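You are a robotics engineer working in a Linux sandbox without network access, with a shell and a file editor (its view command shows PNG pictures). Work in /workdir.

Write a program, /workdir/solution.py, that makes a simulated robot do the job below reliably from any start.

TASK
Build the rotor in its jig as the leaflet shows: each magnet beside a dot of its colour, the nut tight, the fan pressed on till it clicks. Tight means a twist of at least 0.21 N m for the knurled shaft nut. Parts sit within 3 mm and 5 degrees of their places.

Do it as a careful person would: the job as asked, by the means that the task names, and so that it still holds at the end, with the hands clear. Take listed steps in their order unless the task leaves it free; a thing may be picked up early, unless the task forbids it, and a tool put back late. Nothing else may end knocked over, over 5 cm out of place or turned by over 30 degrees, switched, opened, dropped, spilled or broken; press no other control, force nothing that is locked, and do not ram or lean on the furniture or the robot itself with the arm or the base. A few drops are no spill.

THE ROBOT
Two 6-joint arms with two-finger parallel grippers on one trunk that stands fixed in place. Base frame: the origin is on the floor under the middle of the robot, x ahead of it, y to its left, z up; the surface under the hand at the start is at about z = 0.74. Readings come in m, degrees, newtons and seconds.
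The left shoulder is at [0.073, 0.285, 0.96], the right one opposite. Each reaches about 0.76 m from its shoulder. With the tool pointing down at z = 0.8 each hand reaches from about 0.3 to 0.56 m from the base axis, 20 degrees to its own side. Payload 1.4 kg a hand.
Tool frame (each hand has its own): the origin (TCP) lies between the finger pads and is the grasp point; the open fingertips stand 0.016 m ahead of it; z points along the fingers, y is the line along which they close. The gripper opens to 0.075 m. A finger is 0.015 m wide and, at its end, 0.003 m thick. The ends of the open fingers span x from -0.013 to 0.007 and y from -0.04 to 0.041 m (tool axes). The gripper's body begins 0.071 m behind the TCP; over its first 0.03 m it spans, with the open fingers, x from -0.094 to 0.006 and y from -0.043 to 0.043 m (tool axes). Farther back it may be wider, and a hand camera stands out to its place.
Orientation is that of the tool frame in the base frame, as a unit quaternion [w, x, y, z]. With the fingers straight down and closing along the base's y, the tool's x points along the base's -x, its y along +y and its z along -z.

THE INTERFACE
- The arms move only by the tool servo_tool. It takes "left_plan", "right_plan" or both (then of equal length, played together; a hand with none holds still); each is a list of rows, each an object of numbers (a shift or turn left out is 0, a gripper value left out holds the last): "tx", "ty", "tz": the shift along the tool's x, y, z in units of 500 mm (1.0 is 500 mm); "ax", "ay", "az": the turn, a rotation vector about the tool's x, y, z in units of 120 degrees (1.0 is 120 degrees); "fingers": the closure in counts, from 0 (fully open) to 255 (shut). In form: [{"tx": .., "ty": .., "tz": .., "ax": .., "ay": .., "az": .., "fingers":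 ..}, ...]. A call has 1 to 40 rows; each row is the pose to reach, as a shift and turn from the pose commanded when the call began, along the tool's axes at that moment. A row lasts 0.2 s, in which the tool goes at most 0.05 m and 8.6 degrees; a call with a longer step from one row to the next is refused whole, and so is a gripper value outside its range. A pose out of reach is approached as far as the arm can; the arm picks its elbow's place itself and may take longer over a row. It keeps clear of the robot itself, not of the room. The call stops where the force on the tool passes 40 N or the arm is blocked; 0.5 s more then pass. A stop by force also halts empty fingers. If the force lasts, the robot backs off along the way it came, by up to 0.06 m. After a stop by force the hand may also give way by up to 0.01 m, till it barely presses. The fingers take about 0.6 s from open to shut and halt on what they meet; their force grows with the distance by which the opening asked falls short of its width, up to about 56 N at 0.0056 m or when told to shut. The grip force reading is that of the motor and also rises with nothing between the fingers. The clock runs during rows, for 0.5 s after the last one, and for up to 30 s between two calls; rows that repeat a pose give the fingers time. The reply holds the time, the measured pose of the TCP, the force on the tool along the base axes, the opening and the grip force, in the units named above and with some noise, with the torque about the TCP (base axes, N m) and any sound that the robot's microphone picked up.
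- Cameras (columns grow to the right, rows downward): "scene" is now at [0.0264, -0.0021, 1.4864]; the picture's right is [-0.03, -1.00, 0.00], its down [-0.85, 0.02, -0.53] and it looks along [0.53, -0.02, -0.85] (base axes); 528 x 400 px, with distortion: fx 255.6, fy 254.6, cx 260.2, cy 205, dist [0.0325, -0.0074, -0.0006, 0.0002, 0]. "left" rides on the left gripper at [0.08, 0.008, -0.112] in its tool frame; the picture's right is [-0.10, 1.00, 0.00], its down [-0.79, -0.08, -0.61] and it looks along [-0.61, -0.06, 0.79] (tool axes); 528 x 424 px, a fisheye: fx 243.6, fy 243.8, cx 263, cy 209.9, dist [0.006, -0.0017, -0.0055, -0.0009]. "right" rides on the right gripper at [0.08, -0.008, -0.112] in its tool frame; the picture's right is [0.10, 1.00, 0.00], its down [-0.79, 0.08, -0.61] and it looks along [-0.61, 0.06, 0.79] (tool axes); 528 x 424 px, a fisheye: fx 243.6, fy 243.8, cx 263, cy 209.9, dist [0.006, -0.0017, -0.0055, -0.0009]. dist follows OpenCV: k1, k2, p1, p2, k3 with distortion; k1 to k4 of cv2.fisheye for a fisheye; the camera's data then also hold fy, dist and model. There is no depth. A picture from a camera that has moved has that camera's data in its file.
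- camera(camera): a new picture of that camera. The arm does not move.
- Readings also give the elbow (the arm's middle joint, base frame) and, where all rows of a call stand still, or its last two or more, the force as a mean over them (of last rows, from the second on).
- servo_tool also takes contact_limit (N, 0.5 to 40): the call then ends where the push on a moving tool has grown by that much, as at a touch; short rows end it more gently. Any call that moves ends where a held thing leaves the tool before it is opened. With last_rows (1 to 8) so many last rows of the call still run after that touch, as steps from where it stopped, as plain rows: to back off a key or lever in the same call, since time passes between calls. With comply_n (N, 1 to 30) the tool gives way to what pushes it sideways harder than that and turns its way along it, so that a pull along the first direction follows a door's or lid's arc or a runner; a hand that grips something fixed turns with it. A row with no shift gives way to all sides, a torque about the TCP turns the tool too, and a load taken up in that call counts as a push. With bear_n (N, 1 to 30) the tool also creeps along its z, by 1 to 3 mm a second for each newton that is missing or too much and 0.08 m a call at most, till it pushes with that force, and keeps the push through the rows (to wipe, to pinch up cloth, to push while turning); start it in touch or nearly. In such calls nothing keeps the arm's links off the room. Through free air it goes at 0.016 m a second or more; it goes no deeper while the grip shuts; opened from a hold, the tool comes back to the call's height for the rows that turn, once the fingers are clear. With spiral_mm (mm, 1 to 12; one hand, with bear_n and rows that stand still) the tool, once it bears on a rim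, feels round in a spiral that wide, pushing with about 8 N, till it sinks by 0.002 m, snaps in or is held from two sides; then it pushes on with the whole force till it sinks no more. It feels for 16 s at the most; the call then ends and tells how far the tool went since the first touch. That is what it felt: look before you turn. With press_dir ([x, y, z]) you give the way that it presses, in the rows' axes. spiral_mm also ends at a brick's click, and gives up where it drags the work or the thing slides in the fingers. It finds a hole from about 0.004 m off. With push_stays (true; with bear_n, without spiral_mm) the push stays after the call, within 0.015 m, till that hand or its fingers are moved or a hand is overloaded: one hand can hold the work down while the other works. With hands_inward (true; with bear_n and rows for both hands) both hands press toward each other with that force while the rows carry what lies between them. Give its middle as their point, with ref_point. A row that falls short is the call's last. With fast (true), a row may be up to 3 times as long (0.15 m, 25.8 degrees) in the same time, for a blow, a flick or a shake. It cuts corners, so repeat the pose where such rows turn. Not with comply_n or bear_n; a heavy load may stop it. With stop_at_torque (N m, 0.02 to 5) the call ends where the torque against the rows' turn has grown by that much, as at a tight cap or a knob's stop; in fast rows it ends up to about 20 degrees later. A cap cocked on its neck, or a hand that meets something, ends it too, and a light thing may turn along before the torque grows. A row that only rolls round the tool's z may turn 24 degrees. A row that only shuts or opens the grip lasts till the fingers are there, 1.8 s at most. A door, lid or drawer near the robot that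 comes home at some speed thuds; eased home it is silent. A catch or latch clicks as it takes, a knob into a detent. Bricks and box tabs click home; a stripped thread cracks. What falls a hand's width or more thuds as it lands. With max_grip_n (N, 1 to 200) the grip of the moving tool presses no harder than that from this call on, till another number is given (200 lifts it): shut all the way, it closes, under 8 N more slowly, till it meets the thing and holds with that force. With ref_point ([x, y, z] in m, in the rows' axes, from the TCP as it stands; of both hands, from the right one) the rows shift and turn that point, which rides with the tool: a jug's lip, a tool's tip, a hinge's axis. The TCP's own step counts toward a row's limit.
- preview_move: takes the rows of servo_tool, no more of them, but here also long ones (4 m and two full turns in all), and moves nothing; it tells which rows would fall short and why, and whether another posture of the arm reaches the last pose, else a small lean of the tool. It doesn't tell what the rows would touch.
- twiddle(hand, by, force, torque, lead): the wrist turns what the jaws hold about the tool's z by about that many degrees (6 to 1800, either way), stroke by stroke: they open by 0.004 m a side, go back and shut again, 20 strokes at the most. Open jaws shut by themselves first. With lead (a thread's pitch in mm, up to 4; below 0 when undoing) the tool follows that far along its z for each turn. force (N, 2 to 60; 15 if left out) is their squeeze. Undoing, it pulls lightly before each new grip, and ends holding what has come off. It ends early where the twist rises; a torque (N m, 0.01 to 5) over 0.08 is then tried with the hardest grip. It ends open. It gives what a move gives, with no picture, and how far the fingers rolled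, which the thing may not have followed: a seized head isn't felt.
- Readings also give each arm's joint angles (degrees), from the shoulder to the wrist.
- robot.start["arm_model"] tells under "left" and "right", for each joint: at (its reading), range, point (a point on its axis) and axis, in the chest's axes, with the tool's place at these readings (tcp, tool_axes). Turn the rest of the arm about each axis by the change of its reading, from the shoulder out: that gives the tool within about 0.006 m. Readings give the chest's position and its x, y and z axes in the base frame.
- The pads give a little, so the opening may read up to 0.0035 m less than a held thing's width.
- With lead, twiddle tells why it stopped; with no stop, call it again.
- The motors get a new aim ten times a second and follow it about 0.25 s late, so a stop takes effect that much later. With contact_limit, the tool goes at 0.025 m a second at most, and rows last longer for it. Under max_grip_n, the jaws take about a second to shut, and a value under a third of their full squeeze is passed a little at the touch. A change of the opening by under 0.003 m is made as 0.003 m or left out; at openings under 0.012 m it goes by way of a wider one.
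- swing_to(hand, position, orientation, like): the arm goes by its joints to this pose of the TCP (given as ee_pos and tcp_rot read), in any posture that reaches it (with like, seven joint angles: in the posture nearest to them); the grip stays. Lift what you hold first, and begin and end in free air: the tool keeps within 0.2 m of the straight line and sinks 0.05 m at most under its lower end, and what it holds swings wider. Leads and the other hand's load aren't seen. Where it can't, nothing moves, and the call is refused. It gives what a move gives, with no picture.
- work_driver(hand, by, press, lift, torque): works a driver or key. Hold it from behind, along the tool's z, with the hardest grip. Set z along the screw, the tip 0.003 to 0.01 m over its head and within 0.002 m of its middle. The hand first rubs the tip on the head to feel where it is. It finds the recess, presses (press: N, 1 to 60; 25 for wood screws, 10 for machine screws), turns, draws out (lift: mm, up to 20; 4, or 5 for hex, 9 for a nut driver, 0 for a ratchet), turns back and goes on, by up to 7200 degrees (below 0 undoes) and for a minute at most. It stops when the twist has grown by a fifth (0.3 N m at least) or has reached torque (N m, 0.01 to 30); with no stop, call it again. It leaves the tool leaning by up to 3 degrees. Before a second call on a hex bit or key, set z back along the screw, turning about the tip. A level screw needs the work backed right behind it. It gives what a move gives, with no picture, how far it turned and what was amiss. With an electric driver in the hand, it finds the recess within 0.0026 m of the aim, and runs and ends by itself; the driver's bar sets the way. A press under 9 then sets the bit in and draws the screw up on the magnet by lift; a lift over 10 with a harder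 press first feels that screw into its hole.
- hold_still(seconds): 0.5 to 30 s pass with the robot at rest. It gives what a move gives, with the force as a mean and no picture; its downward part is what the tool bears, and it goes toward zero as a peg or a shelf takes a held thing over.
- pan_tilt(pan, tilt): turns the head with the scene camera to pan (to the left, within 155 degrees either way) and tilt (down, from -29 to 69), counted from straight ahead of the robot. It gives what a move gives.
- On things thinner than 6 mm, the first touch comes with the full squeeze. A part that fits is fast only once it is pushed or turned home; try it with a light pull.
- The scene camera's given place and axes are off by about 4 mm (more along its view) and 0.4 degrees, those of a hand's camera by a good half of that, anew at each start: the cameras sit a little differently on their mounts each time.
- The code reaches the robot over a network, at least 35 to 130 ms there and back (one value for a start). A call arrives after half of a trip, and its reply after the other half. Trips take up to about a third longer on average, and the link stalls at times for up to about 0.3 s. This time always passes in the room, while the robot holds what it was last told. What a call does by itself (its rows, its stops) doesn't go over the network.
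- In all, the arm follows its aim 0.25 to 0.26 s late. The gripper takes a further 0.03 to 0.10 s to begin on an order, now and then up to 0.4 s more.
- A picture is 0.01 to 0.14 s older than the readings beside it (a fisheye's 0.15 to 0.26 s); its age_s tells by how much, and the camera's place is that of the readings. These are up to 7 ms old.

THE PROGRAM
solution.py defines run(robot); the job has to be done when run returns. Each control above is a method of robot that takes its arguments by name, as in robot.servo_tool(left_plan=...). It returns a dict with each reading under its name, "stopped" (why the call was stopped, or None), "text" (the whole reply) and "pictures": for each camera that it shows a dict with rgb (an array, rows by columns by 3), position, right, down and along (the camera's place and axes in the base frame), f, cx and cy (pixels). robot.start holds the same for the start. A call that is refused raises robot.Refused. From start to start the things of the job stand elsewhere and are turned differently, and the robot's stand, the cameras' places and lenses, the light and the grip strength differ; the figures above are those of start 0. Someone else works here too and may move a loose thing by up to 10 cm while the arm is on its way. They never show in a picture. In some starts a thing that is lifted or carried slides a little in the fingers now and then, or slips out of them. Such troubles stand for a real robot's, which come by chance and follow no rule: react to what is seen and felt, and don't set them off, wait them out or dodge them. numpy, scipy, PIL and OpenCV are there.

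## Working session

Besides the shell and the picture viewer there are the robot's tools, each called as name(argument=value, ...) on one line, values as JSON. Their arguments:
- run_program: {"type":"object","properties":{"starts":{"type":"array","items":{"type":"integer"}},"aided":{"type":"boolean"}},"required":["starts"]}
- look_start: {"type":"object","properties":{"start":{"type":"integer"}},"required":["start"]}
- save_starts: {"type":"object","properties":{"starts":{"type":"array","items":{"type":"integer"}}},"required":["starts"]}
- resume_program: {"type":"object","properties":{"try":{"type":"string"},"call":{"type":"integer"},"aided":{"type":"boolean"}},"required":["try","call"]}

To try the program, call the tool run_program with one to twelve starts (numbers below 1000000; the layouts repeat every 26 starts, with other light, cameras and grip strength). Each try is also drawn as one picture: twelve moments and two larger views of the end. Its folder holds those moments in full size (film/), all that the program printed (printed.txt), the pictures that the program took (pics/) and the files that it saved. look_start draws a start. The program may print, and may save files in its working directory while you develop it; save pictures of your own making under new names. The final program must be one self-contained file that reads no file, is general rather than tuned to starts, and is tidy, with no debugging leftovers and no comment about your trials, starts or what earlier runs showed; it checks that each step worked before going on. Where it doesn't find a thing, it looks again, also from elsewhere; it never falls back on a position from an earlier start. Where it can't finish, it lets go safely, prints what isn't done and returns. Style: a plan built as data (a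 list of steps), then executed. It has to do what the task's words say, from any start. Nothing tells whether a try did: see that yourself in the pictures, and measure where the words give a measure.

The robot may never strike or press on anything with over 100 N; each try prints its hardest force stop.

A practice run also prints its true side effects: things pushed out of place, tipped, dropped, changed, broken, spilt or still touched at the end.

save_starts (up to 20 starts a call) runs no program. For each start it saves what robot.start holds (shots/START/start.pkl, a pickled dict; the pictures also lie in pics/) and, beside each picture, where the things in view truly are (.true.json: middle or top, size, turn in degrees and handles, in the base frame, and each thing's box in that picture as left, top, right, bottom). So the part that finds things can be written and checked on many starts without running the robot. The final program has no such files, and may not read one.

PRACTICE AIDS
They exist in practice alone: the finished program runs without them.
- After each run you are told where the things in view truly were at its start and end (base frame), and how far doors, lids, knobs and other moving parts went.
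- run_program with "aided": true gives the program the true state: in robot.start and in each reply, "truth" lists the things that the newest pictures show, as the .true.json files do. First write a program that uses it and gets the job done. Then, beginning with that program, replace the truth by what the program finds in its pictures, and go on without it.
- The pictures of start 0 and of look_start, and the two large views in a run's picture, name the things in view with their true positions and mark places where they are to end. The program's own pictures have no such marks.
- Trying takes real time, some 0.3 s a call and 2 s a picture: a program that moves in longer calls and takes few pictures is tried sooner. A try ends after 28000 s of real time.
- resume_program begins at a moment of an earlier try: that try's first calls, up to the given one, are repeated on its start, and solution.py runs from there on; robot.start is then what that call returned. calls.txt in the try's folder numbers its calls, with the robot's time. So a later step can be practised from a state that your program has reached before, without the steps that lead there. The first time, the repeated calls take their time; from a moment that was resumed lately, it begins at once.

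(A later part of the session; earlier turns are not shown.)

View /workdir/v/a.png

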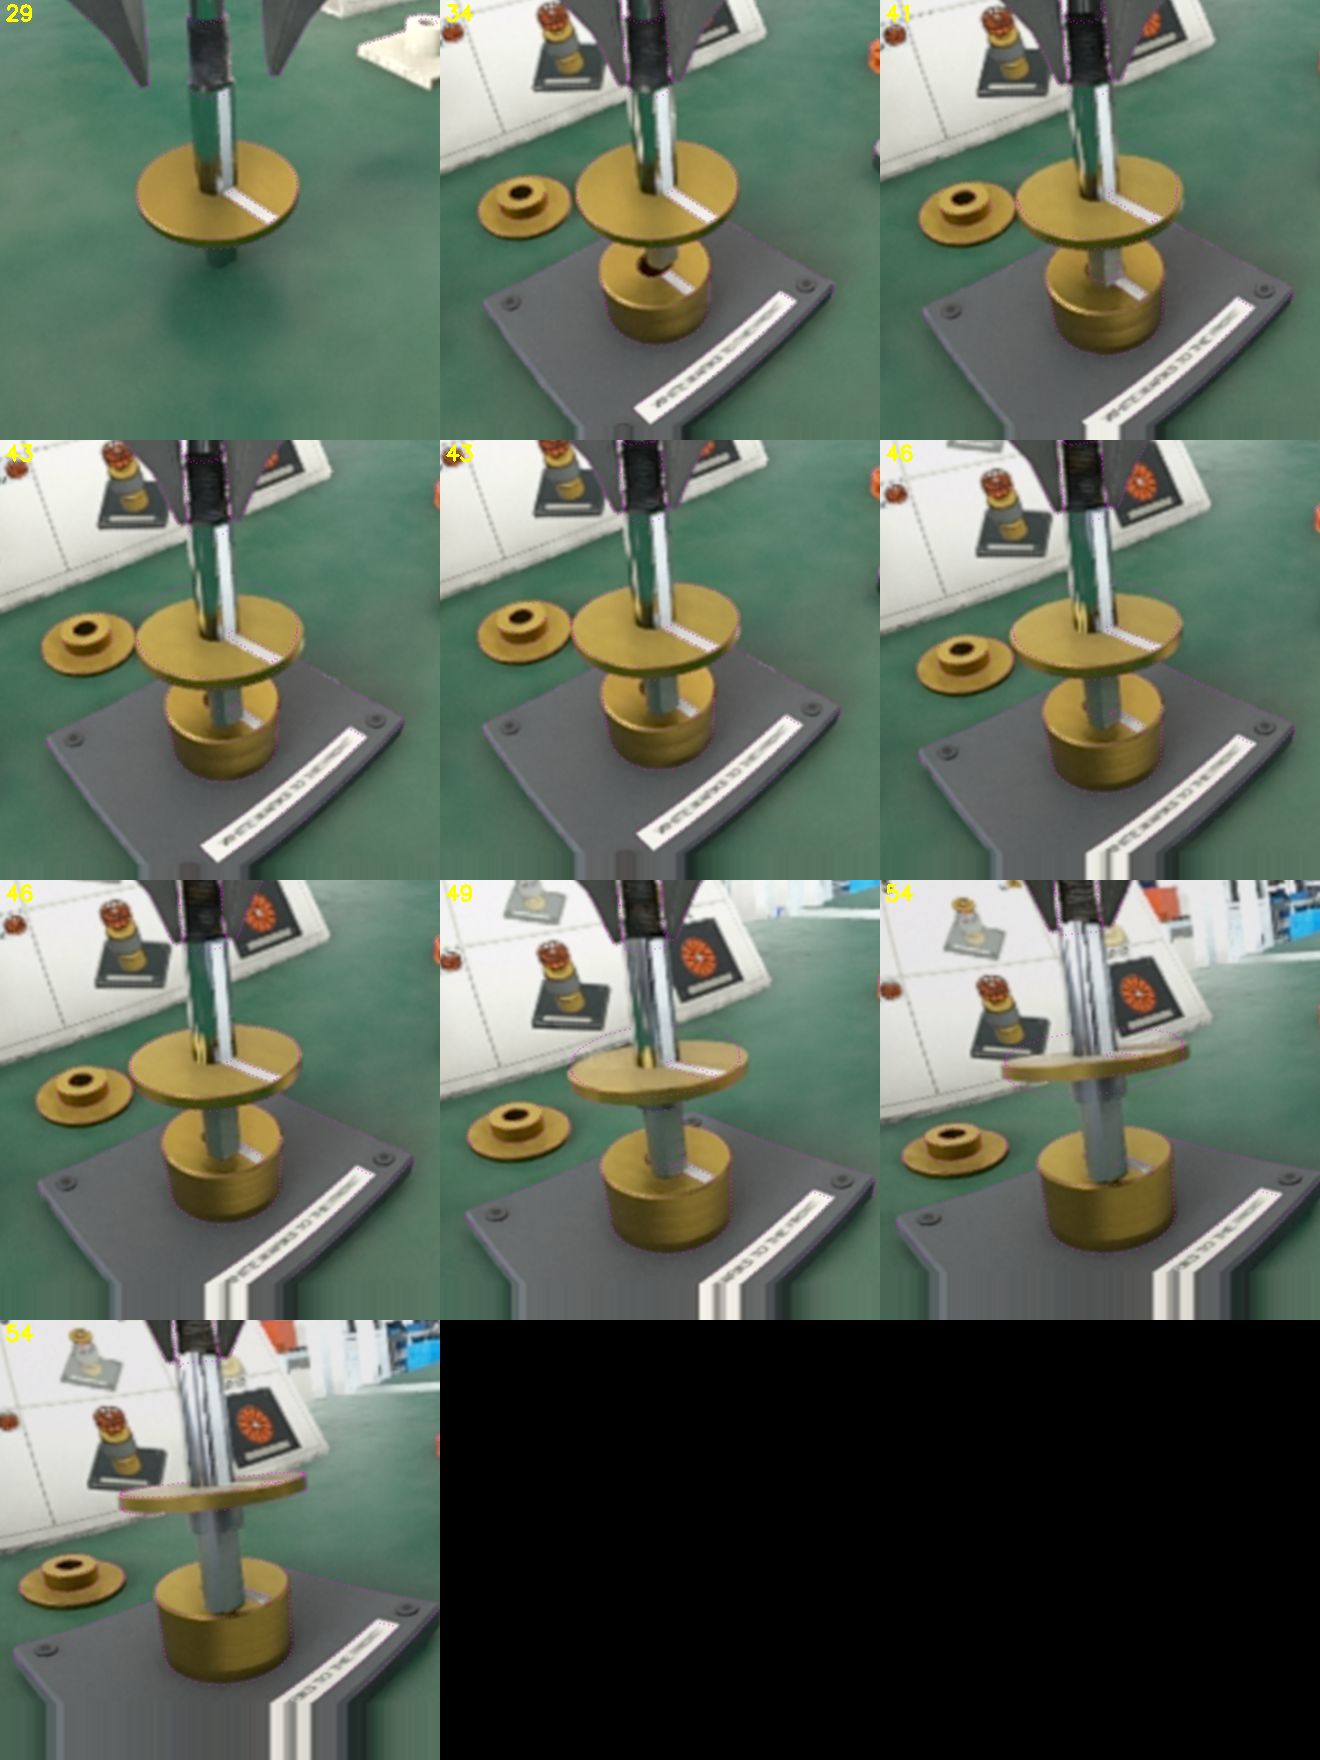

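```bash
cd /workdir && wc -l src/*.py && cat src/a_geom.py src/b_vision.py
```

```text
  306 src/a_geom.py
  135 src/b_vision.py
  219 src/c_world.py
  116 src/d_find.py
  142 src/e_arm.py
  167 src/f_plan.py
  150 src/g_bench.py
  231 src/h_hands.py
  193 src/i_job.py
 1659 total
import copy
import time
from collections import namedtuple

import cv2
import numpy as np
from scipy.optimize import linear_sum_assignment
from scipy.spatial import ConvexHull
from scipy.spatial.transform import Rotation
from scipy.stats import siegelslopes

MM = 0.001
DEG = np.pi / 180
TABLE = 0.74
UP = np.array([0.0, 0.0, 1.0])
HANDS = ("left", "right")


# ---------------------------------------------------------------- poses

def unit(v):
    return v / (np.linalg.norm(v, axis=-1, keepdims=True) + 1e-12)


def wrap(angle):
    return (angle + np.pi) % (2 * np.pi) - np.pi


def turn(vector):
    return Rotation.from_rotvec(vector).as_matrix()


def pose(position, rotation=None):
    out = np.eye(4)
    out[:3, 3] = position
    if rotation is not None:
        out[:3, :3] = rotation
    return out


def upright(x, y, z, yaw=0.0):
    return pose([x, y, z], turn(UP * yaw))


def inverse(T):
    return pose(-T[:3, 3] @ T[:3, :3], T[:3, :3].T)


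def carry(T, points):
    return points @ T[:3, :3].T + T[:3, 3]


def nudged(T, step):
    """T shifted by step[:3] and turned about its own origin by step[3:], in the outer axes."""
    return pose(T[:3, 3] + step[:3], turn(step[3:]) @ T[:3, :3])


def shifted(T, shift):
    out = T.copy()
    out[..., :3, 3] += shift
    return out


def gap(T, goal):
    """The step with which nudged() takes T to goal."""
    return np.r_[goal[:3, 3] - T[:3, 3], Rotation.from_matrix(goal[:3, :3] @ T[:3, :3].T).as_rotvec()]


def swung(T, centre, angle):
    """T turned about the vertical through centre."""
    R = turn(UP * angle)
    return pose(centre + R @ (T[:3, 3] - centre), R @ T[:3, :3])


def yaw_of(T):
    return np.arctan2(T[1, 0] - T[0, 1], T[0, 0] + T[1, 1])


def tilt_of(T):
    return np.arccos(np.clip(T[2, 2], -1, 1))


def pointing(heading, pitch, roll=0.0):
    """Tool axes: the fingers swung up from straight down by pitch, toward heading."""
    return Rotation.from_euler("ZYZ", [heading, np.pi - pitch, roll]).as_matrix()


# ---------------------------------------------------------------- the arms' geometry

SHOULDER = {"left": np.array([0.06, 0.3, 0.96]), "right": np.array([0.06, -0.3, 0.96])}
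SIDE = {"left": 1, "right": -1}
SHOULDER_OUT, UPPER_ARM, FOREARM, ELBOW_SET = 0.02, 0.264, 0.245, 0.06
WRIST, HAND, CRANK = 0.074, 0.1663, 0.044
JOINT_RANGE = DEG * np.array([[-148, 148], [-88, 118], [2, 175], [-88, 88], [2, 178], [-118, 118]])
MOUNT = {"left": pose([0.0795, 0.0078, -0.1117], turn([-0.4962, -0.5476, 1.6017])),
         "right": pose([0.0795, -0.0078, -0.1126], turn([-0.5334, -0.4835, 1.4152]))}


def forward(hand, q):
    """The tool's pose at the joint angles q, with each joint's axis and a point on it."""
    R, p = np.eye(3), SHOULDER[hand]
    links = [((0, 0, 1), (SHOULDER_OUT, 0, 0), 0), ((0, 1, 0), (0, 0, UPPER_ARM), 0),
             ((0, 1, 0), (FOREARM, 0, ELBOW_SET), np.pi / 2), ((0, 1, 0), (WRIST, 0, 0), 0),
             ((0, 0, -1), (0, 0, 0), np.pi / 2), ((1, 0, 0), (HAND, 0, -CRANK), 0)]
    axes, points = [], []
    for angle, (axis, link, zero) in zip(q, links):
        axes.append(R @ axis)
        points.append(p)
        R = R @ cv2.Rodrigues(np.array(axis, float) * (angle - zero))[0]
        p = p + R @ link
    return pose(p, R @ np.array([[0, 0, 1], [0, 1, 0], [-1, 0, 0]])), np.array(axes), np.array(points)


def joints_for(hand, T):
    """The joint angles for a tool pose or an array of them, and by how much the arm could stretch farther."""
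    x, y, z, tcp = np.moveaxis(T[..., :3, :], (-1, -2), (0, 1))
    w = tcp - HAND * z - CRANK * x
    w = [w[i] - SHOULDER[hand][i] for i in range(3)]
    q1 = np.arctan2(w[1], w[0])
    c, s = np.cos(q1), np.sin(q1)
    dip = np.arctan2(-z[2], z[0] * c + z[1] * s)
    q5 = np.pi / 2 - np.arcsin(np.clip(z[1] * c - z[0] * s, -1, 1))
    under = -np.array([np.sin(dip) * c, np.sin(dip) * s, np.cos(dip)])
    out, high = np.hypot(w[0], w[1]) - SHOULDER_OUT - WRIST * np.cos(dip), w[2] + WRIST * np.sin(dip)
    fore, span = np.hypot(FOREARM, ELBOW_SET), np.hypot(out, high)
    bend = np.arccos(np.clip((span ** 2 - UPPER_ARM ** 2 - fore ** 2) / (2 * UPPER_ARM * fore), -1, 1))
    q2 = np.arctan2(out, high) - np.arctan2(fore * np.sin(bend), UPPER_ARM + fore * np.cos(bend))
    q3 = bend + np.arctan2(ELBOW_SET, FOREARM)
    q6 = np.arctan2(-(y * under).sum(0), (x * under).sum(0))
    return np.stack([q1, q2, q3, dip + np.pi / 2 - q2 - q3, q5, q6], -1), UPPER_ARM + fore - span


def ease_of_reach(hand, T):
    """Room to the nearest limit of the arm, in mm of stretch or degrees of a joint."""
    q, slack = joints_for(hand, T)
    return np.minimum(slack / MM, np.minimum(q - JOINT_RANGE[:, 0], JOINT_RANGE[:, 1] - q).min(-1) / DEG)


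# ---------------------------------------------------------------- shapes, given in mm

COLOURS = {
    "table": (42, 80, 60), "plate": (58, 60, 62), "plate side": (24, 28, 28), "brass": (142, 114, 42),
    "brass side": (62, 52, 14), "white": (215, 210, 200), "hole": (14, 14, 12), "ivory": (192, 184, 166),
    "ivory side": (145, 142, 124), "red": (165, 44, 42), "blue": (48, 76, 160), "iron": (88, 90, 96),
    "iron side": (22, 36, 31), "steel": (115, 119, 122), "steel side": (22, 38, 31), "orange": (175, 70, 30),
    "thread": (98, 103, 106), "chrome": (28, 56, 42), "finger": (50, 48, 46), "purple": (90, 70, 92),
    "brass hole": (34, 22, 2),
}
COLOUR_INDEX = {name: i for i, name in enumerate(COLOURS)}


def dotted(a, b, step):
    """Points along the line from a to b, with its direction at each."""
    n = int(np.linalg.norm(b - a) / step + 0.6)
    return np.c_[a + np.outer(np.arange(1, n + 1) / (n + 1), b - a), np.tile(unit(b - a), (n, 1))]


class Drum:
    """An upright cylinder; without a side colour it is a painted disc."""

    def __init__(self, radius, low, high, top, side=None, at=(0, 0), outline=True):
        self.radius, self.low, self.high = radius * MM, low * MM, high * MM
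        self.at, self.paint, self.outline = np.array(at) * MM, side is None, outline
        self.top, self.side = COLOUR_INDEX[top], COLOUR_INDEX[side or top]
        self.middle = np.r_[self.at, (self.low + self.high) / 2]
        self.bound = np.hypot(self.radius, (self.high - self.low) / 2)

    def raised(self, height):
        other = copy.copy(self)
        other.low, other.high, other.middle = self.low + height, self.high + height, self.middle + UP * height
        return other

    def hit(self, eye, rays):
        a, b = (self.low - eye[2]) / (rays[:, 2] + 1e-12), (self.high - eye[2]) / (rays[:, 2] + 1e-12)
        o, flat = eye[:2] - self.at, (rays[:, :2] ** 2).sum(1) + 1e-12
        middle = -(rays[:, :2] @ o) / flat
        square = middle ** 2 - (o @ o - self.radius ** 2) / flat
        half = np.sqrt(np.maximum(square, 0))
        near = np.maximum(np.minimum(a, b), middle - half)
        met = (square > 0) & (near > 0) & (near < np.minimum(np.maximum(a, b), middle + half))
        return np.where(met, near, np.inf), np.where(b > middle - half, np.where(b < a, self.top, self.side), self.side)

    def edges(self, eye, step):
        a = np.linspace(0, 2 * np.pi, max(8, int(2 * np.pi * self.radius / step)), endpoint=False)
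        rim = self.at + self.radius * np.c_[np.cos(a), np.sin(a)]
        found = [np.c_[rim, 0 * a + z, -np.sin(a), np.cos(a), 0 * a]
                 for z in ([self.high] if self.paint else [self.low, self.high])]
        if not self.paint:
            o = eye[:2] - self.at
            spread = np.arccos(min(1.0, self.radius / np.linalg.norm(o)))
            for angle in np.arctan2(o[1], o[0]) + np.array([spread, -spread]):
                xy = self.at + self.radius * np.array([np.cos(angle), np.sin(angle)])
                found.append(dotted(np.r_[xy, self.low], np.r_[xy, self.high], step))
        return np.vstack(found)

    def distance(self, points):
        out = np.linalg.norm(points[:, :2] - self.at, axis=1) - self.radius
        over = np.maximum(self.low - points[:, 2], points[:, 2] - self.high)
        return np.hypot(np.maximum(out, 0), np.maximum(over, 0)) + np.minimum(np.maximum(out, over), 0)


class Block:
    """The convex body between two quadrangles; without a side colour it is a painted patch."""

    def __init__(self, corners, top, side=None, outline=True):
        self.corners, self.paint, self.outline = np.array(corners) * MM, side is None, outline
        planes = ConvexHull(self.corners).equations
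        self.planes = planes[np.unique(planes.round(6) + 0.0, axis=0, return_index=True)[1]]
        self.colour = np.where(self.planes[:, 2] > 0.9, COLOUR_INDEX[top], COLOUR_INDEX[side or top])
        self.middle = self.corners.mean(0)
        self.bound = np.linalg.norm(self.corners - self.middle, axis=1).max()

    def raised(self, height):
        other = copy.copy(self)
        other.corners, other.middle = self.corners + UP * height, self.middle + UP * height
        other.planes = np.c_[self.planes[:, :3], self.planes[:, 3] - self.planes[:, 2] * height]
        return other

    def hit(self, eye, rays):
        slope = rays @ self.planes[:, :3].T + 1e-12
        t = -(self.planes[:, :3] @ eye + self.planes[:, 3]) / slope
        entering = np.where(slope < 0, t, -np.inf)
        near = entering.max(1)
        met = (near > 0) & (near < np.where(slope > 0, t, np.inf).min(1))
        return np.where(met, near, np.inf), self.colour[entering.argmax(1)]

    def edges(self, eye, step):
        pairs = [(4 + i, 4 + (i + 1) % 4) for i in range(4)]
        if not self.paint:
            pairs += [(i, (i + 1) % 4) for i in range(4)] + [(i, i + 4) for i in range(4)]
        return np.vstack([dotted(self.corners[a], self.corners[b], step) for a, b in pairs])

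    def distance(self, points):
        return (points @ self.planes[:, :3].T + self.planes[:, 3]).max(1)


def box(half, low, high, top, side=None, at=(0, 0), yaw=0.0, outline=True):
    plan = np.array([(1, 1), (-1, 1), (-1, -1), (1, -1)]) * half @ turn(UP * yaw)[:2, :2].T + at
    return Block([(*xy, z) for z in (low, high) for xy in plan], top, side, outline)


def disc(radius, z, colour, at=(0, 0)):
    return Drum(radius, z, z + 0.02, colour, at=at)


def patch(half, z, colour, at, yaw=0.0):
    return box(half, z, z + 0.04, colour, at=at, yaw=yaw)


def polar(radius, angle):
    return radius * np.array([np.cos(angle), np.sin(angle)])


# ---------------------------------------------------------------- the things; a white mark lies on a thing's -x

SLOT_RADIUS, DOT_RADIUS = 20.7, 12.6
SLOTS = [np.pi + k * np.pi / 3 for k in range(6)]
POCKETS = [(x, y) for y in (-24, 24) for x in (-47, 0, 47)]
POCKET_FLOOR = 5 * MM


def slot_shape(slot, colour):
    return patch((2.85, 8.55), 32 if colour == "hole" else 32.05, colour, polar(SLOT_RADIUS, SLOTS[slot]), SLOTS[slot])


def core_shapes(dots):
    """The core's body, its six slots, their dots, its bore and its mark."""
    return [Drum(28, 0, 32, "iron", "iron side"), *(slot_shape(slot, "hole") for slot in range(6)),
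            *(disc(3.5, 32, colour, polar(DOT_RADIUS, angle)) for angle, colour in zip(SLOTS, dots)),
            disc(6.4, 32, "hole"), patch((1.7, 4), 32, "white", (-7.3, 0))]


def finger_shapes(side):
    """A finger whose pad lies in y = 0, as slices of (z, front x, back x, thickness)."""
    slices = [(15.6, 5.9, -3.7, 2.8), (7.5, 6.5, -12, 4), (-4.5, 7, -20.7, 5.2), (-18.5, 7.6, -29.3, 8.4),
              (-32.5, 8.2, -46, 14), (-46.5, 8.8, -64, 19), (-60, 10, -94, 27)]
    rings = [[(front, 0, z), (front, side * thick, z), (back, side * thick * 0.6, z), (back, 0, z)]
             for z, front, back, thick in slices]
    return [Block(rings[i + 1] + rings[i], "finger", "finger", outline=i < 4) for i in range(len(rings) - 1)]


SHAPES = {
    "jig": [box((49.8, 60), 0, 10.6, "plate", "plate side"), Drum(21.5, 10.6, 37.5, "brass", "brass side"),
            disc(6.2, 37.5, "brass hole"), patch((7.8, 2.2), 37.5, "white", (-13.2, 0)),
            patch((4.75, 40.7), 10.6, "white", (-37.1, 0))],
    "stand": [box((35, 35), 0, 6.5, "ivory", "ivory side"), Drum(15.7, 6.5, 28, "ivory", "ivory side"),
              disc(6.5, 28, "hole")],
    "holder": [box((72, 42), 0, 4.5, "ivory", "ivory side")]
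    + [box((11, 5.5), 4.5, 15, "ivory", "ivory side", at, outline=False) for at in POCKETS],
    "shaft": [Drum(27, 32, 36.5, "brass", "brass side"), Drum(6, 0, 32, "chrome", "chrome", outline=False),
              Drum(6, 36.5, 73, "brass", "brass", outline=False), Drum(6, 73, 96, "thread", "thread"),
              Drum(4.8, 96, 114, "thread", "chrome"), patch((9.8, 2.05), 36.5, "white", (-16.6, 0))],
    "core": core_shapes(["red", "blue"] * 3),
    "red": [box((2.3, 7.9), 0.3, 31.7, "red", "red")],
    "blue": [box((2.3, 7.9), 0.3, 31.7, "blue", "blue")],
    "ring": [Drum(27, 0, 3.7, "brass", "brass side"), Drum(14, 3.7, 13, "brass", "brass side"), disc(6.6, 13, "brass hole")],
    "nut": [Drum(14, 0, 12, "steel", "steel side"), disc(6.2, 12, "hole")],
    "fan": [Drum(27, 0, 15, "orange", "orange")],
    "rotor": [],
    "leaflet": [Block([(x + lean, y, z) for lean, z in ((-8, 0), (145, 255))
                       for x, y in ((0, -210), (0, 210), (10, 210), (10, -210))], "white", "white", outline=False)],
}
FINGERS = {side: finger_shapes(side) for side in (1, -1)}
PALM = [box((54, 46), -95, -55, "finger", "finger", (-42, 0), outline=False),
        Drum(32, -220, -95, "finger", "finger", (-44, 0), outline=False)]
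CAMERA_ARM = [box((12, 16), -130, -106, "finger", "finger", (88, 0)), box((44, 7), -126, -114, "finger", "finger", (32, 0))]


# ---------------------------------------------------------------- pictures

def features(rgb):
    """Log brightness and two log colour ratios, whose steps don't depend on gain or cast."""
    mix = np.float32([[0.25, 1, 0.4], [0.35, -1, 0.4], [0.15, 0, -0.8]])
    return np.log(np.asarray(rgb, np.float32) + 14) @ mix


PALETTE = features(list(COLOURS.values()))
GAMMA = 1.9


class Picture:
    def __init__(self, data):
        self.rgb = np.asarray(data["rgb"], np.float32)
        self.f, self.scale = data["f"], np.array([data["f"], data.get("fy", data["f"])])
        self.centre, self.dist = np.array([data["cx"], data["cy"]]), np.array(data["dist"], float)
        self.fisheye = data["model"] == "fisheye"
        axes = np.array([data["right"], data["down"], data["along"]], float).T
        self.told = pose(data["position"], Rotation.from_matrix(axes).as_matrix())

    def pixels(self, v):
        """Where directions, given in the camera's axes, fall in the picture."""
        k, x, y, z = self.dist, v[..., 0], v[..., 1], v[..., 2]
        if self.fisheye:
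            r = np.hypot(x, y) + 1e-12
            t = np.arctan2(r, z)
            t2 = np.minimum(t * t, 1.5)
            s = t * (1 + t2 * (k[0] + t2 * (k[1] + t2 * (k[2] + t2 * k[3])))) / r
            x, y = x * s, y * s
        else:
            x, y = x / np.maximum(z, 1e-3), y / np.maximum(z, 1e-3)
            r2 = np.minimum(x * x + y * y, 3.0)
            s = 1 + r2 * (k[0] + r2 * (k[1] + r2 * k[4]))
            x, y = (x * s + 2 * k[2] * x * y + k[3] * (r2 + 2 * x * x),
                    y * s + k[2] * (r2 + 2 * y * y) + 2 * k[3] * x * y)
        return np.stack([x, y], -1) * self.scale + self.centre

    def directions(self, uv):
        n = (np.asarray(uv, float).reshape(-1, 1, 2) - self.centre) / self.scale
        undo = cv2.fisheye.undistortPoints if self.fisheye else cv2.undistortPoints
        n = undo(n, np.eye(3), self.dist)[:, 0]
        return unit(np.c_[n, np.ones(len(n))])

    def holds(self, uv):
        inside = ((uv > 4) & (uv < np.array(self.rgb.shape[1::-1]) - 5)).all(-1)
        return inside & (np.linalg.norm(uv - self.centre, axis=-1) < (1.03 * self.f if self.fisheye else np.inf))

    def sample(self, v, image=None):
        uv = self.pixels(v).astype(np.float32)
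        return cv2.remap(self.rgb if image is None else image, uv[..., 0], uv[..., 1], cv2.INTER_LINEAR,
                         borderMode=cv2.BORDER_REPLICATE)


def cast(scene, eye, rays):
    """Depth, colour and owner of what each ray meets in a scene of (shapes, pose) bodies."""
    depth, colour, owner = np.full(len(rays), np.inf), np.zeros(len(rays), int), np.full(len(rays), -1)
    for k, (shapes, T) in enumerate(scene):
        o, d = (eye - T[:3, 3]) @ T[:3, :3], rays @ T[:3, :3]
        for shape in shapes:
            to = shape.middle - o
            near = np.flatnonzero(to @ to - (d @ to) ** 2 < shape.bound ** 2)
            if len(near):
                t, c = shape.hit(o, d[near])
                first = t < depth[near]
                depth[near[first]], colour[near[first]], owner[near[first]] = t[first], c[first], k
    return depth, colour, owner


class Outline:
    """Points on the edges that a camera should see, with the colour step expected across each."""

    def __init__(self, scene, picture, camera, bodies, spacing=3.5):
        self.picture, self.camera, eye = picture, camera, camera[:3, 3]
        found = [np.zeros((0, 7))]
        for k in bodies:
            shapes, T = scene[k]
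            local = (eye - T[:3, 3]) @ T[:3, :3]
            step = np.linalg.norm(local - shapes[0].middle) * spacing / picture.f
            e = np.vstack([shape.edges(local, step) for shape in shapes if shape.outline])
            found.append(np.c_[carry(T, e[:, :3]), e[:, 3:] @ T[:3, :3].T, np.full(len(e), k)])
        e = np.vstack(found)
        e = e[picture.holds(picture.pixels((e[:, :3] - eye) @ camera[:3, :3])) & (e[:, 2] > TABLE + 1.5 * MM)]
        distance = np.linalg.norm(e[:, :3] - eye, axis=1)
        ray = (e[:, :3] - eye) / distance[:, None]
        normal = unit(np.cross(ray, e[:, 3:6]))
        beside = [unit(ray + s * normal / picture.f) for s in (-1, 0, 1)]
        depth, colour, _ = (a.reshape(3, -1) for a in cast(scene, eye, np.vstack(beside)))
        step = PALETTE[colour[2]] - PALETTE[colour[0]]
        shown = (depth[1] > distance - 1.2 * MM) & (depth.min(0) > distance - 12 * MM)
        keep = shown & (np.linalg.norm(step, axis=1) > 0.2)
        self.point, self.body, self.step = e[keep, :3], e[keep, 6].astype(int), step[keep]
        self.ray, self.normal, self.distance = ray[keep], normal[keep], distance[keep]

    def likeness(self, change):
        """How well colour changes, one row of them for each point, resemble the expected steps."""
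        size = np.linalg.norm(self.step, axis=1)[:, None]
        way = (self.step / size)[:, None]
        along = (change * way).sum(-1)
        return np.clip((along - 0.7 * np.linalg.norm(change - along[..., None] * way, axis=-1)) / size, 0, None)

    def measure(self, reach):
        """For each point the offset in pixels to the best edge within reach, and that edge's quality."""
        s = np.arange(-reach - 2, reach + 2.01, 0.5)
        rays = self.ray[:, None] + self.normal[:, None] * (s / self.picture.f)[:, None]
        rgb = self.picture.sample(rays @ self.camera[:3, :3])
        F = features(rgb)
        like = self.likeness(F[:, 4:] - F[:, :-4])
        peak = (like[:, 1:-1] >= like[:, :-2]) & (like[:, 1:-1] > like[:, 2:])
        merit = peak * np.minimum(like[:, 1:-1], 0.6) * np.exp(-0.5 * (s[3:-3] / reach) ** 2)
        row, at = np.arange(len(rgb))[:, None], merit.argmax(1)[:, None] + 3
        light = rgb ** GAMMA
        level = (light * unit(light[row, at + 3] - light[row, at - 3])).sum(-1)
        slope, window = np.gradient(level, axis=1), np.arange(-2, 3)
        at = np.clip(at - 2 + slope[row, at + window].argmax(1)[:, None], 2, len(s) - 3)
        weight = np.maximum(slope[row, at + window] - 0.3 * slope[row, at], 0) + 1e-6
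        return (weight * s[at + window]).sum(1) / weight.sum(1), merit.max(1)

    def scores(self, moves, blur):
        """The mean likeness of the outline after each of several rigid moves in the room."""
        image = cv2.GaussianBlur(features(self.picture.rgb), (0, 0), blur)
        across = self.normal * (self.distance * (0.4 + 1.1 * blur) / self.picture.f)[:, None]
        out = []
        for chunk in np.array_split(moves, len(moves) // 500 + 1):
            M = inverse(self.camera) @ chunk
            a, b = (self.picture.sample(np.tensordot(p, M[:, :3, :3], (1, 2)) + M[:, :3, 3], image)
                    for p in (self.point - across, self.point + across))
            out.append(np.minimum(self.likeness(b - a), 0.4).mean(0))
        return np.concatenate(out) / 0.4

    def lever(self, centre):
        """Pixels by which the points move across their edges per step of a body turning about centre."""
        return np.c_[self.normal, np.cross(self.point - centre, self.normal)] * (self.picture.f / self.distance)[:, None]
```

```bash
cd /workdir && cat src/c_world.py src/d_find.py
```

```text
# ---------------------------------------------------------------- what is known about the room

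def spread(x, y, z, tip_x, tip_y, yaw):
    """Standard deviations of a pose, given in mm and degrees."""
    return np.r_[np.array([x, y, z]) * MM, np.array([tip_x, tip_y, yaw]) * DEG]


PLAY = DEG * np.array([0.1, 0.1, 0.12, 0.15, 0.15, 0.15])
CREEP = spread(0.05, 0.05, 0, 0, 0, 0.1)
FAIR_SHARE = 0.45


class Thing:
    """A rigid thing, whose pose is counted from the base or from the hand that holds it."""

    def __init__(self, kind, states):
        self.kind, self.shapes, self.states = kind, SHAPES[kind], states
        self.base, self.hand = np.eye(4), None


class World:
    """A Kalman filter over the errors of the joints and cameras and over the poses of all things."""

    def __init__(self):
        self.mean, self.cover, self.things, self.spare = np.zeros(0), np.zeros((0, 0)), [], []
        self.offset = {hand: self.allot([2 * DEG] * 6) for hand in HANDS}
        self.sag = {hand: self.allot([0, 3 * DEG, 3 * DEG, 3 * DEG, 0, 0] + np.full(6, 1e-4)) for hand in HANDS}
        self.play = {hand: self.allot(PLAY) for hand in HANDS}
        self.mount = {hand: self.allot(spread(2, 1.5, 2.5, 0.2, 0.2, 0.2)) for hand in HANDS}
        self.head = self.allot(spread(3, 3, 4, 0.4, 0.4, 0.4))
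        self.joints, self.width = {}, {}

    def allot(self, sigma):
        first = len(self.mean)
        self.mean = np.r_[self.mean, np.zeros(6)]
        self.cover = np.pad(self.cover, (0, 6))
        self.cover[first:, first:] = np.diag(np.square(sigma))
        return slice(first, first + 6)

    def add(self, kind, T, sigma):
        thing = Thing(kind, self.spare.pop() if self.spare else self.allot(sigma))
        self.things.append(thing)
        self.put(thing, T, sigma)
        return thing

    def remove(self, thing):
        """Give up a thing; the next one to be added gets its states."""
        self.things.remove(thing)
        self.spare.append(thing.states)

    def put(self, thing, T, sigma, hand=None, about=None):
        """Forget where a thing was: it is now at T, and rides with hand if one is named."""
        thing.hand, thing.base = hand, inverse(self.tool(hand)) @ T if hand else T
        self.mean[thing.states], self.cover[thing.states], self.cover[:, thing.states] = 0, 0, 0
        self.doubt(thing, sigma, about)

    def doubt(self, thing, sigma, about=None):
        """Allow for an unknown move of a thing, along and about the axes of the pose about."""
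        if about is not None and thing.hand:
            about = inverse(self.tool(thing.hand)) @ about
        about = pose(thing.base[:3, 3]) if about is None else about
        root = np.kron(np.eye(2), about[:3, :3])
        root[:3, 3:] = np.cross(about[:3, :3].T, thing.base[:3, 3] - about[:3, 3]).T
        self.cover[thing.states, thing.states] += root * np.square(sigma) @ root.T

    def loosen(self, states, sigma):
        self.cover[states, states] += np.diag(np.square(sigma))

    def note(self, hand, reading):
        """Take in a new reading of the tool's pose; the play of a joint is forgotten as it turns."""
        q = joints_for(hand, reading)[0]
        travel = np.abs(q - self.joints.get(hand, q))
        kept = np.exp(-(travel + 0.3 * travel.mean()) / (8 * DEG))
        play = self.play[hand]
        self.mean[play] *= kept
        self.cover[play] *= kept[:, None]
        self.cover[:, play] *= kept
        self.loosen(play, PLAY * np.sqrt(1 - kept ** 2))
        self.joints[hand] = q

    def slope(self, hand, q):
        """How the true joint angles exceed the read ones, per unit of each state."""
        T, axes, points = forward(hand, q)
        weight = np.cross(carry(T, np.array([-0.044, 0, -0.11])) - points, -UP)
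        out = np.zeros((6, len(self.mean)))
        out[:, self.offset[hand]] = out[:, self.play[hand]] = np.eye(6)
        out[:, self.sag[hand]] = np.diag((weight * axes).sum(1))
        return out

    def reading_for(self, hand, T):
        """The pose that the arm reads when its tool truly is at T."""
        q = joints_for(hand, T)[0]
        return forward(hand, q - self.slope(hand, q) @ self.mean)[0]

    def place(self, hand, base, states, x):
        """The pose of something at the states x, and its steps per unit of each state."""
        T, J, axes = base if states is None else nudged(base, x[states]), np.zeros((6, len(x))), np.eye(3)
        if hand:
            slope = self.slope(hand, self.joints[hand])
            tool, joint_axes, points = forward(hand, self.joints[hand] + slope @ x)
            T, axes = tool @ T, tool[:3, :3]
            J = np.c_[np.cross(joint_axes, T[:3, 3] - points), joint_axes].T @ slope
        if states is not None:
            J[:, states] = np.kron(np.eye(2), axes)
        return T, J

    def tool(self, hand):
        return self.place(hand, np.eye(4), None, self.mean)[0]

    def pose(self, thing):
        return self.place(thing.hand, thing.base, thing.states, self.mean)[0]

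    def camera(self, name, picture, x):
        if name == "scene":
            return self.place(None, picture.told, self.head, x)
        return self.place(name, MOUNT[name], self.mount[name], x)

    def bodies(self, x):
        """Shapes, pose and steps of all things, and then of each hand's two fingers and palm."""
        out = [(thing.shapes, *self.place(thing.hand, thing.base, thing.states, x)) for thing in self.things]
        for hand in HANDS:
            for shapes, side in ((FINGERS[1], 1), (FINGERS[-1], -1), (PALM, 0)):
                out.append((shapes, *self.place(hand, pose([0, side * self.width[hand] / 2, 0]), None, x)))
        return out

    def scene(self):
        return [body[:2] for body in self.bodies(self.mean)]

    def standing(self, *but):
        return [(thing.shapes, thing.base) for thing in self.things if not thing.hand and thing not in but]

    def view(self, name, picture):
        return View(picture, self.camera(name, picture, self.mean)[0])

    def outline(self, name, picture, chosen, x):
        """The outline of the chosen bodies, and the pixels by which it moves per unit of each state."""
        bodies, (camera, steps) = self.bodies(x), self.camera(name, picture, x)
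        outline = Outline([body[:2] for body in bodies], picture, camera, chosen)
        J = -outline.lever(camera[:3, 3]) @ steps
        for k in chosen:
            mine = outline.body == k
            J[mine] += outline.lever(bodies[k][1][:3, 3])[mine] @ bodies[k][2]
        return outline, J

    def search(self, name, picture, chosen, x, cover):
        """Draw likely states at random, ever nearer the best so far, till the outline lies on edges."""
        outline, J = self.outline(name, picture, chosen, x)
        if len(J) < 12:
            return x
        values, vectors = np.linalg.eigh(cover)
        root = vectors * np.sqrt(np.maximum(values, 0))
        values, ways = np.linalg.eigh((J @ root).T @ (J @ root) / len(J))
        root, pixels = root @ ways[:, :-7:-1], np.sqrt(np.maximum(values[:-7:-1], 1e-12))
        width, random = 1.3 * pixels, np.random.default_rng(0)
        bodies, (camera, steps) = self.bodies(x), self.camera(name, picture, x)
        centre, own = bodies[chosen[0]][1][:3, 3], bodies[chosen[0]][2] * (len(chosen) == 1)
        relative = own - np.r_[steps[:3] + np.cross(steps[3:].T, centre - camera[:3, 3]).T, steps[3:]]
        best = np.zeros((1, 6))
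        while width[0] > 1.2:
            draws = np.repeat(best, 3000 // len(best) if width[0] > 6 else 600 // len(best), 0)
            draws[1:] += random.normal(size=draws[1:].shape) * width / pixels
            step = draws @ (relative @ root).T
            pivot = camera[:3, 3] if len(chosen) > 1 else centre
            moves = np.tile(np.eye(4), (len(step), 1, 1))
            moves[:, :3, :3] = turn(step[:, 3:])
            moves[:, :3, 3] = step[:, :3] + np.cross(step[:, 3:], pivot - centre) + pivot - moves[:, :3, :3] @ pivot
            score = outline.scores(moves, np.clip(width[0] / 5, 0.8, 3)) - 0.002 * (draws ** 2).sum(1)
            best, width = draws[np.argsort(-score)[:6]], np.minimum(width, width[0] / 3.5)
        return x + root @ best[0]

    def refine(self, name, picture, chosen, x, reaches):
        """Fit the states to the edges near the outline; gives them, their covariance and each body's share met."""
        prior = np.linalg.inv(self.cover)
        for reach in reaches:
            outline, J = self.outline(name, picture, chosen, x)
            if not len(J):
                return self.mean, self.cover, {}
            offset, quality = outline.measure(reach)
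            count = np.bincount(outline.body)[outline.body]
            trust, step = (quality > 0.15) / (0.3 + count / 150), np.zeros(len(x))
            for scale in (1.0, 0.5, 0.25, 0.25):
                weight = trust / (1 + ((offset - J @ step) / (scale * reach)) ** 2)
                info = prior + J.T @ (J * weight[:, None])
                step = np.linalg.solve(info, J.T @ (weight * offset) + prior @ (self.mean - x))
            x = x + step
        met = (quality > 0.15) & (np.abs(offset - J @ step) < 0.9)
        shares = {k: met[outline.body == k].mean() for k in chosen if (outline.body == k).sum() >= 10}
        return x, np.linalg.inv(info), shares

    def observe(self, name, picture, fingers=False):
        """Learn from a picture. Gives, for each thing in view, the share of its outline that was met."""
        if name != "scene":
            self.note(name, picture.told @ inverse(MOUNT[name]))
        for thing in self.things:
            self.loosen(thing.states, CREEP)
        eye = self.camera(name, picture, self.mean)[0][:3, 3]
        near = [k for k, thing in enumerate(self.things) if thing.kind != "leaflet"
                and np.linalg.norm(self.pose(thing)[:3, 3] - eye) < (1.5 if name == "scene" else 0.5)]
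        steady = sorted((k for k in near if not self.things[k].hand), key=lambda k: self.things[k].kind != "jig")
        x = self.search(name, picture, steady, self.mean, self.cover) if len(steady) > 1 else self.mean
        for k in near:
            own = np.zeros_like(self.cover)
            states = self.things[k].states
            own[states, states] = self.cover[states, states]
            if np.trace(own[states, states][:3, :3]) > (0.8 * MM) ** 2 or self.things[k].hand:
                x = self.search(name, picture, [k], x, own)
        if fingers:
            first = len(self.things) + 3 * HANDS.index(name)
            near += [first, first + 1]
        x, cover, shares = self.refine(name, picture, near, x, (8, 5, 3, 2) if fingers else (4, 3, 2))
        good = [k for k in shares if shares[k] > FAIR_SHARE]
        if len(good) < len(shares):
            x, cover, _ = self.refine(name, picture, good, x, (2,))
        self.mean, self.cover = x, (cover + cover.T) / 2
        for thing in self.things:
            thing.base, self.mean[thing.states] = nudged(thing.base, x[thing.states]), 0
        return {self.things[k]: share for k, share in shares.items() if k < len(self.things)}


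# ---------------------------------------------------------------- finding things in a picture

BENCH = np.array([[0.22, -0.58], [0.92, 0.58]])
LOOKS = {kind: (SHAPES[kind], [0]) for kind in ("jig", "stand", "fan", "ring", "nut")}
LOOKS.update({colour: (SHAPES[colour], DEG * np.arange(0, 180, 15)) for colour in ("red", "blue")})
LOOKS["core"] = ([Drum(28, 0, 32, "iron", "iron side"), disc(24, 32, "plate"), disc(17, 32.1, "iron"),
                  disc(6.4, 32.2, "hole")], [0])
LOOKS["shaft"] = (SHAPES["shaft"][:-1], [0])
LOOKS["holder"] = (SHAPES["holder"] + [box((8, 2.5), 15, 37, "purple", "purple", at, outline=False) for at in POCKETS],
                   DEG * np.arange(-174, 1, 6))


class View:
    """A picture from a known place, with the spot on the bench that lies behind each pixel."""

    def __init__(self, picture, camera):
        self.picture, self.camera, self.eye = picture, camera, camera[:3, 3]
        uv = np.dstack(np.meshgrid(*map(np.arange, picture.rgb.shape[1::-1])))
        self.rays = (picture.directions(uv) @ camera[:3, :3].T).reshape(picture.rgb.shape)
        self.ground = self.level(self.rays, TABLE)
        self.bench = ((self.ground > BENCH[0]) & (self.ground < BENCH[1])).all(-1) & picture.holds(uv)
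        self.colours = features(picture.rgb)
        green = self.bench & (self.colours[..., 1] < -0.25)
        self.colours -= np.median(self.colours[green], axis=0) if green.any() else PALETTE[0]

    def level(self, rays, z):
        return self.eye[:2] + rays[..., :2] * (z - self.eye[2]) / np.minimum(rays[..., 2:], -1e-6)

    def pixel(self, points):
        return self.picture.pixels((points - self.eye) @ self.camera[:3, :3])

    def window(self, shapes, T, margin):
        """The rows and columns that hold a body."""
        corners = np.array([s.middle + s.bound * way for s in shapes for way in np.r_[np.eye(3), -np.eye(3)]])
        uv = self.pixel(carry(T, corners))
        low, high = np.maximum(uv.min(0) - margin, 0).astype(int), np.maximum(uv.max(0) + margin + 1, 0).astype(int)
        return slice(low[1], high[1]), slice(low[0], high[0])

    def render(self, scene, window):
        """The colours, less the bench's, and the owners that a scene would give in a window."""
        rays = self.rays[window]
        _, colour, owner = cast(scene, self.eye, rays.reshape(-1, 3))
        return (PALETTE - PALETTE[0])[colour].reshape(rays.shape), owner.reshape(rays.shape[:2])

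    def blank(self, scene):
        """Paint over what is already explained."""
        hidden = self.render(scene, np.s_[:, :])[1] >= 0
        self.colours[(cv2.dilate(hidden.astype(np.uint8), np.ones((3, 3))) > 0) | ~self.bench] = 0

    def leaflet(self):
        """The leaflet's pose, from the lower edge of the largest bright patch."""
        bright = (self.bench & (self.colours[..., 0] > 0.45)).astype(np.uint8)
        _, labels, stats, _ = cv2.connectedComponentsWithStats(bright)
        sheet = labels == 1 + stats[1:, cv2.CC_STAT_AREA].argmax()
        columns = np.flatnonzero(sheet.any(0))
        x, y = self.ground[len(sheet) - 1 - sheet[::-1, columns].argmax(0), columns].T
        slope, start = siegelslopes(x, y)
        ends = y[np.abs(start + slope * y - x) < 10 * MM]
        middle = (ends.min() + ends.max()) / 2
        return upright(start + slope * middle, middle, TABLE, -np.arctan(slope))

    def patches(self):
        """Middle and half size, in pixels, of each patch that isn't of the bench's colour."""
        odd = self.bench & (np.linalg.norm(cv2.blur(self.colours, (2, 2)) * [0.7, 1, 0.7], axis=-1) > 0.33)
        joined = cv2.morphologyEx(odd.astype(np.uint8), cv2.MORPH_CLOSE, np.ones((3, 3)))
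        _, _, stats, _ = cv2.connectedComponentsWithStats(joined)
        return [(s[:2] + s[2:4] // 2, s[2:4] // 2) for s in stats[1:] if s[4] >= 12]

    def match(self, shapes, T, reach):
        """Slide the looks of a body over the picture; gives the best likeness and the pose there."""
        rows, columns = self.window(shapes, T, 3)
        template, owner = self.render([(shapes, T)], (rows, columns))
        if not (owner >= 0).any():
            return 0.0, T
        template = cv2.GaussianBlur(template, (0, 0), 0.8)
        mask = cv2.dilate((owner >= 0).astype(np.float32), np.ones((5, 5)))
        padded = np.pad(self.colours, ((reach[1],) * 2, (reach[0],) * 2, (0, 0)))
        area = padded[rows.start:, columns.start:][:len(mask) + 2 * reach[1], :mask.shape[1] + 2 * reach[0]]
        own = (template ** 2).sum()
        energy = cv2.matchTemplate((area ** 2).sum(-1), mask, cv2.TM_CCORR)
        likeness = 2 * cv2.matchTemplate(area, template, cv2.TM_CCORR) / (own + energy)
        _, best, _, at = cv2.minMaxLoc(likeness)
        middle = carry(T, shapes[0].middle)
        ray = self.picture.directions(self.pixel(middle) + at - reach)[0] @ self.camera[:3, :3].T
        return best, shifted(T, np.r_[self.level(ray, middle[2]) - middle[:2], 0])

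    def find(self, kinds):
        """The likeness and pose of one thing of each kind, no two of them in the same place."""
        places, fits = [], []
        for (u, v), half in self.patches():
            for k, kind in enumerate(kinds):
                shapes, yaws = LOOKS[kind]
                likeness, T = max((self.match(shapes, upright(*self.ground[v, u], TABLE, yaw), half + 6)
                                   for yaw in yaws), key=lambda fit: fit[0])
                at = self.pixel(carry(T, shapes[0].middle))
                place = next((i for i, other in enumerate(places) if np.linalg.norm(at - other) < 7), len(places))
                places[place:place + 1] = [at]
                fits.append((likeness, k, place, T))
        table = {(k, place): (likeness, T) for likeness, k, place, T in sorted(fits, key=lambda fit: fit[0])}
        worth = [[table.get((k, place), [0])[0] for place in range(len(places) + len(kinds))] for k in range(len(kinds))]
        return {kinds[k]: table.get((k, place), (0, None)) for k, place in zip(*linear_sum_assignment(worth, True))}

    def choose(self, scenes, window):
        """For each of several scenes, how badly it explains the pixels on which they differ."""
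        looks = np.array([cv2.GaussianBlur(self.render(scene, window)[0], (0, 0), 0.7) for scene in scenes])
        differ = looks.std(0).sum(-1) > 0.02
        error = self.colours[window][differ] - looks[:, differ]
        error -= np.median(error, axis=(0, 1))
        return np.minimum((error ** 2).sum(-1), 1.5).sum(1)

    def redness(self, points):
        """Above 0.4 on red paint and below -0.4 on blue."""
        rgb = self.picture.sample(((points - self.eye) @ self.camera[:3, :3])[None])[0] + 14
        return np.log(rgb[:, 0] / rgb[:, 2])
```

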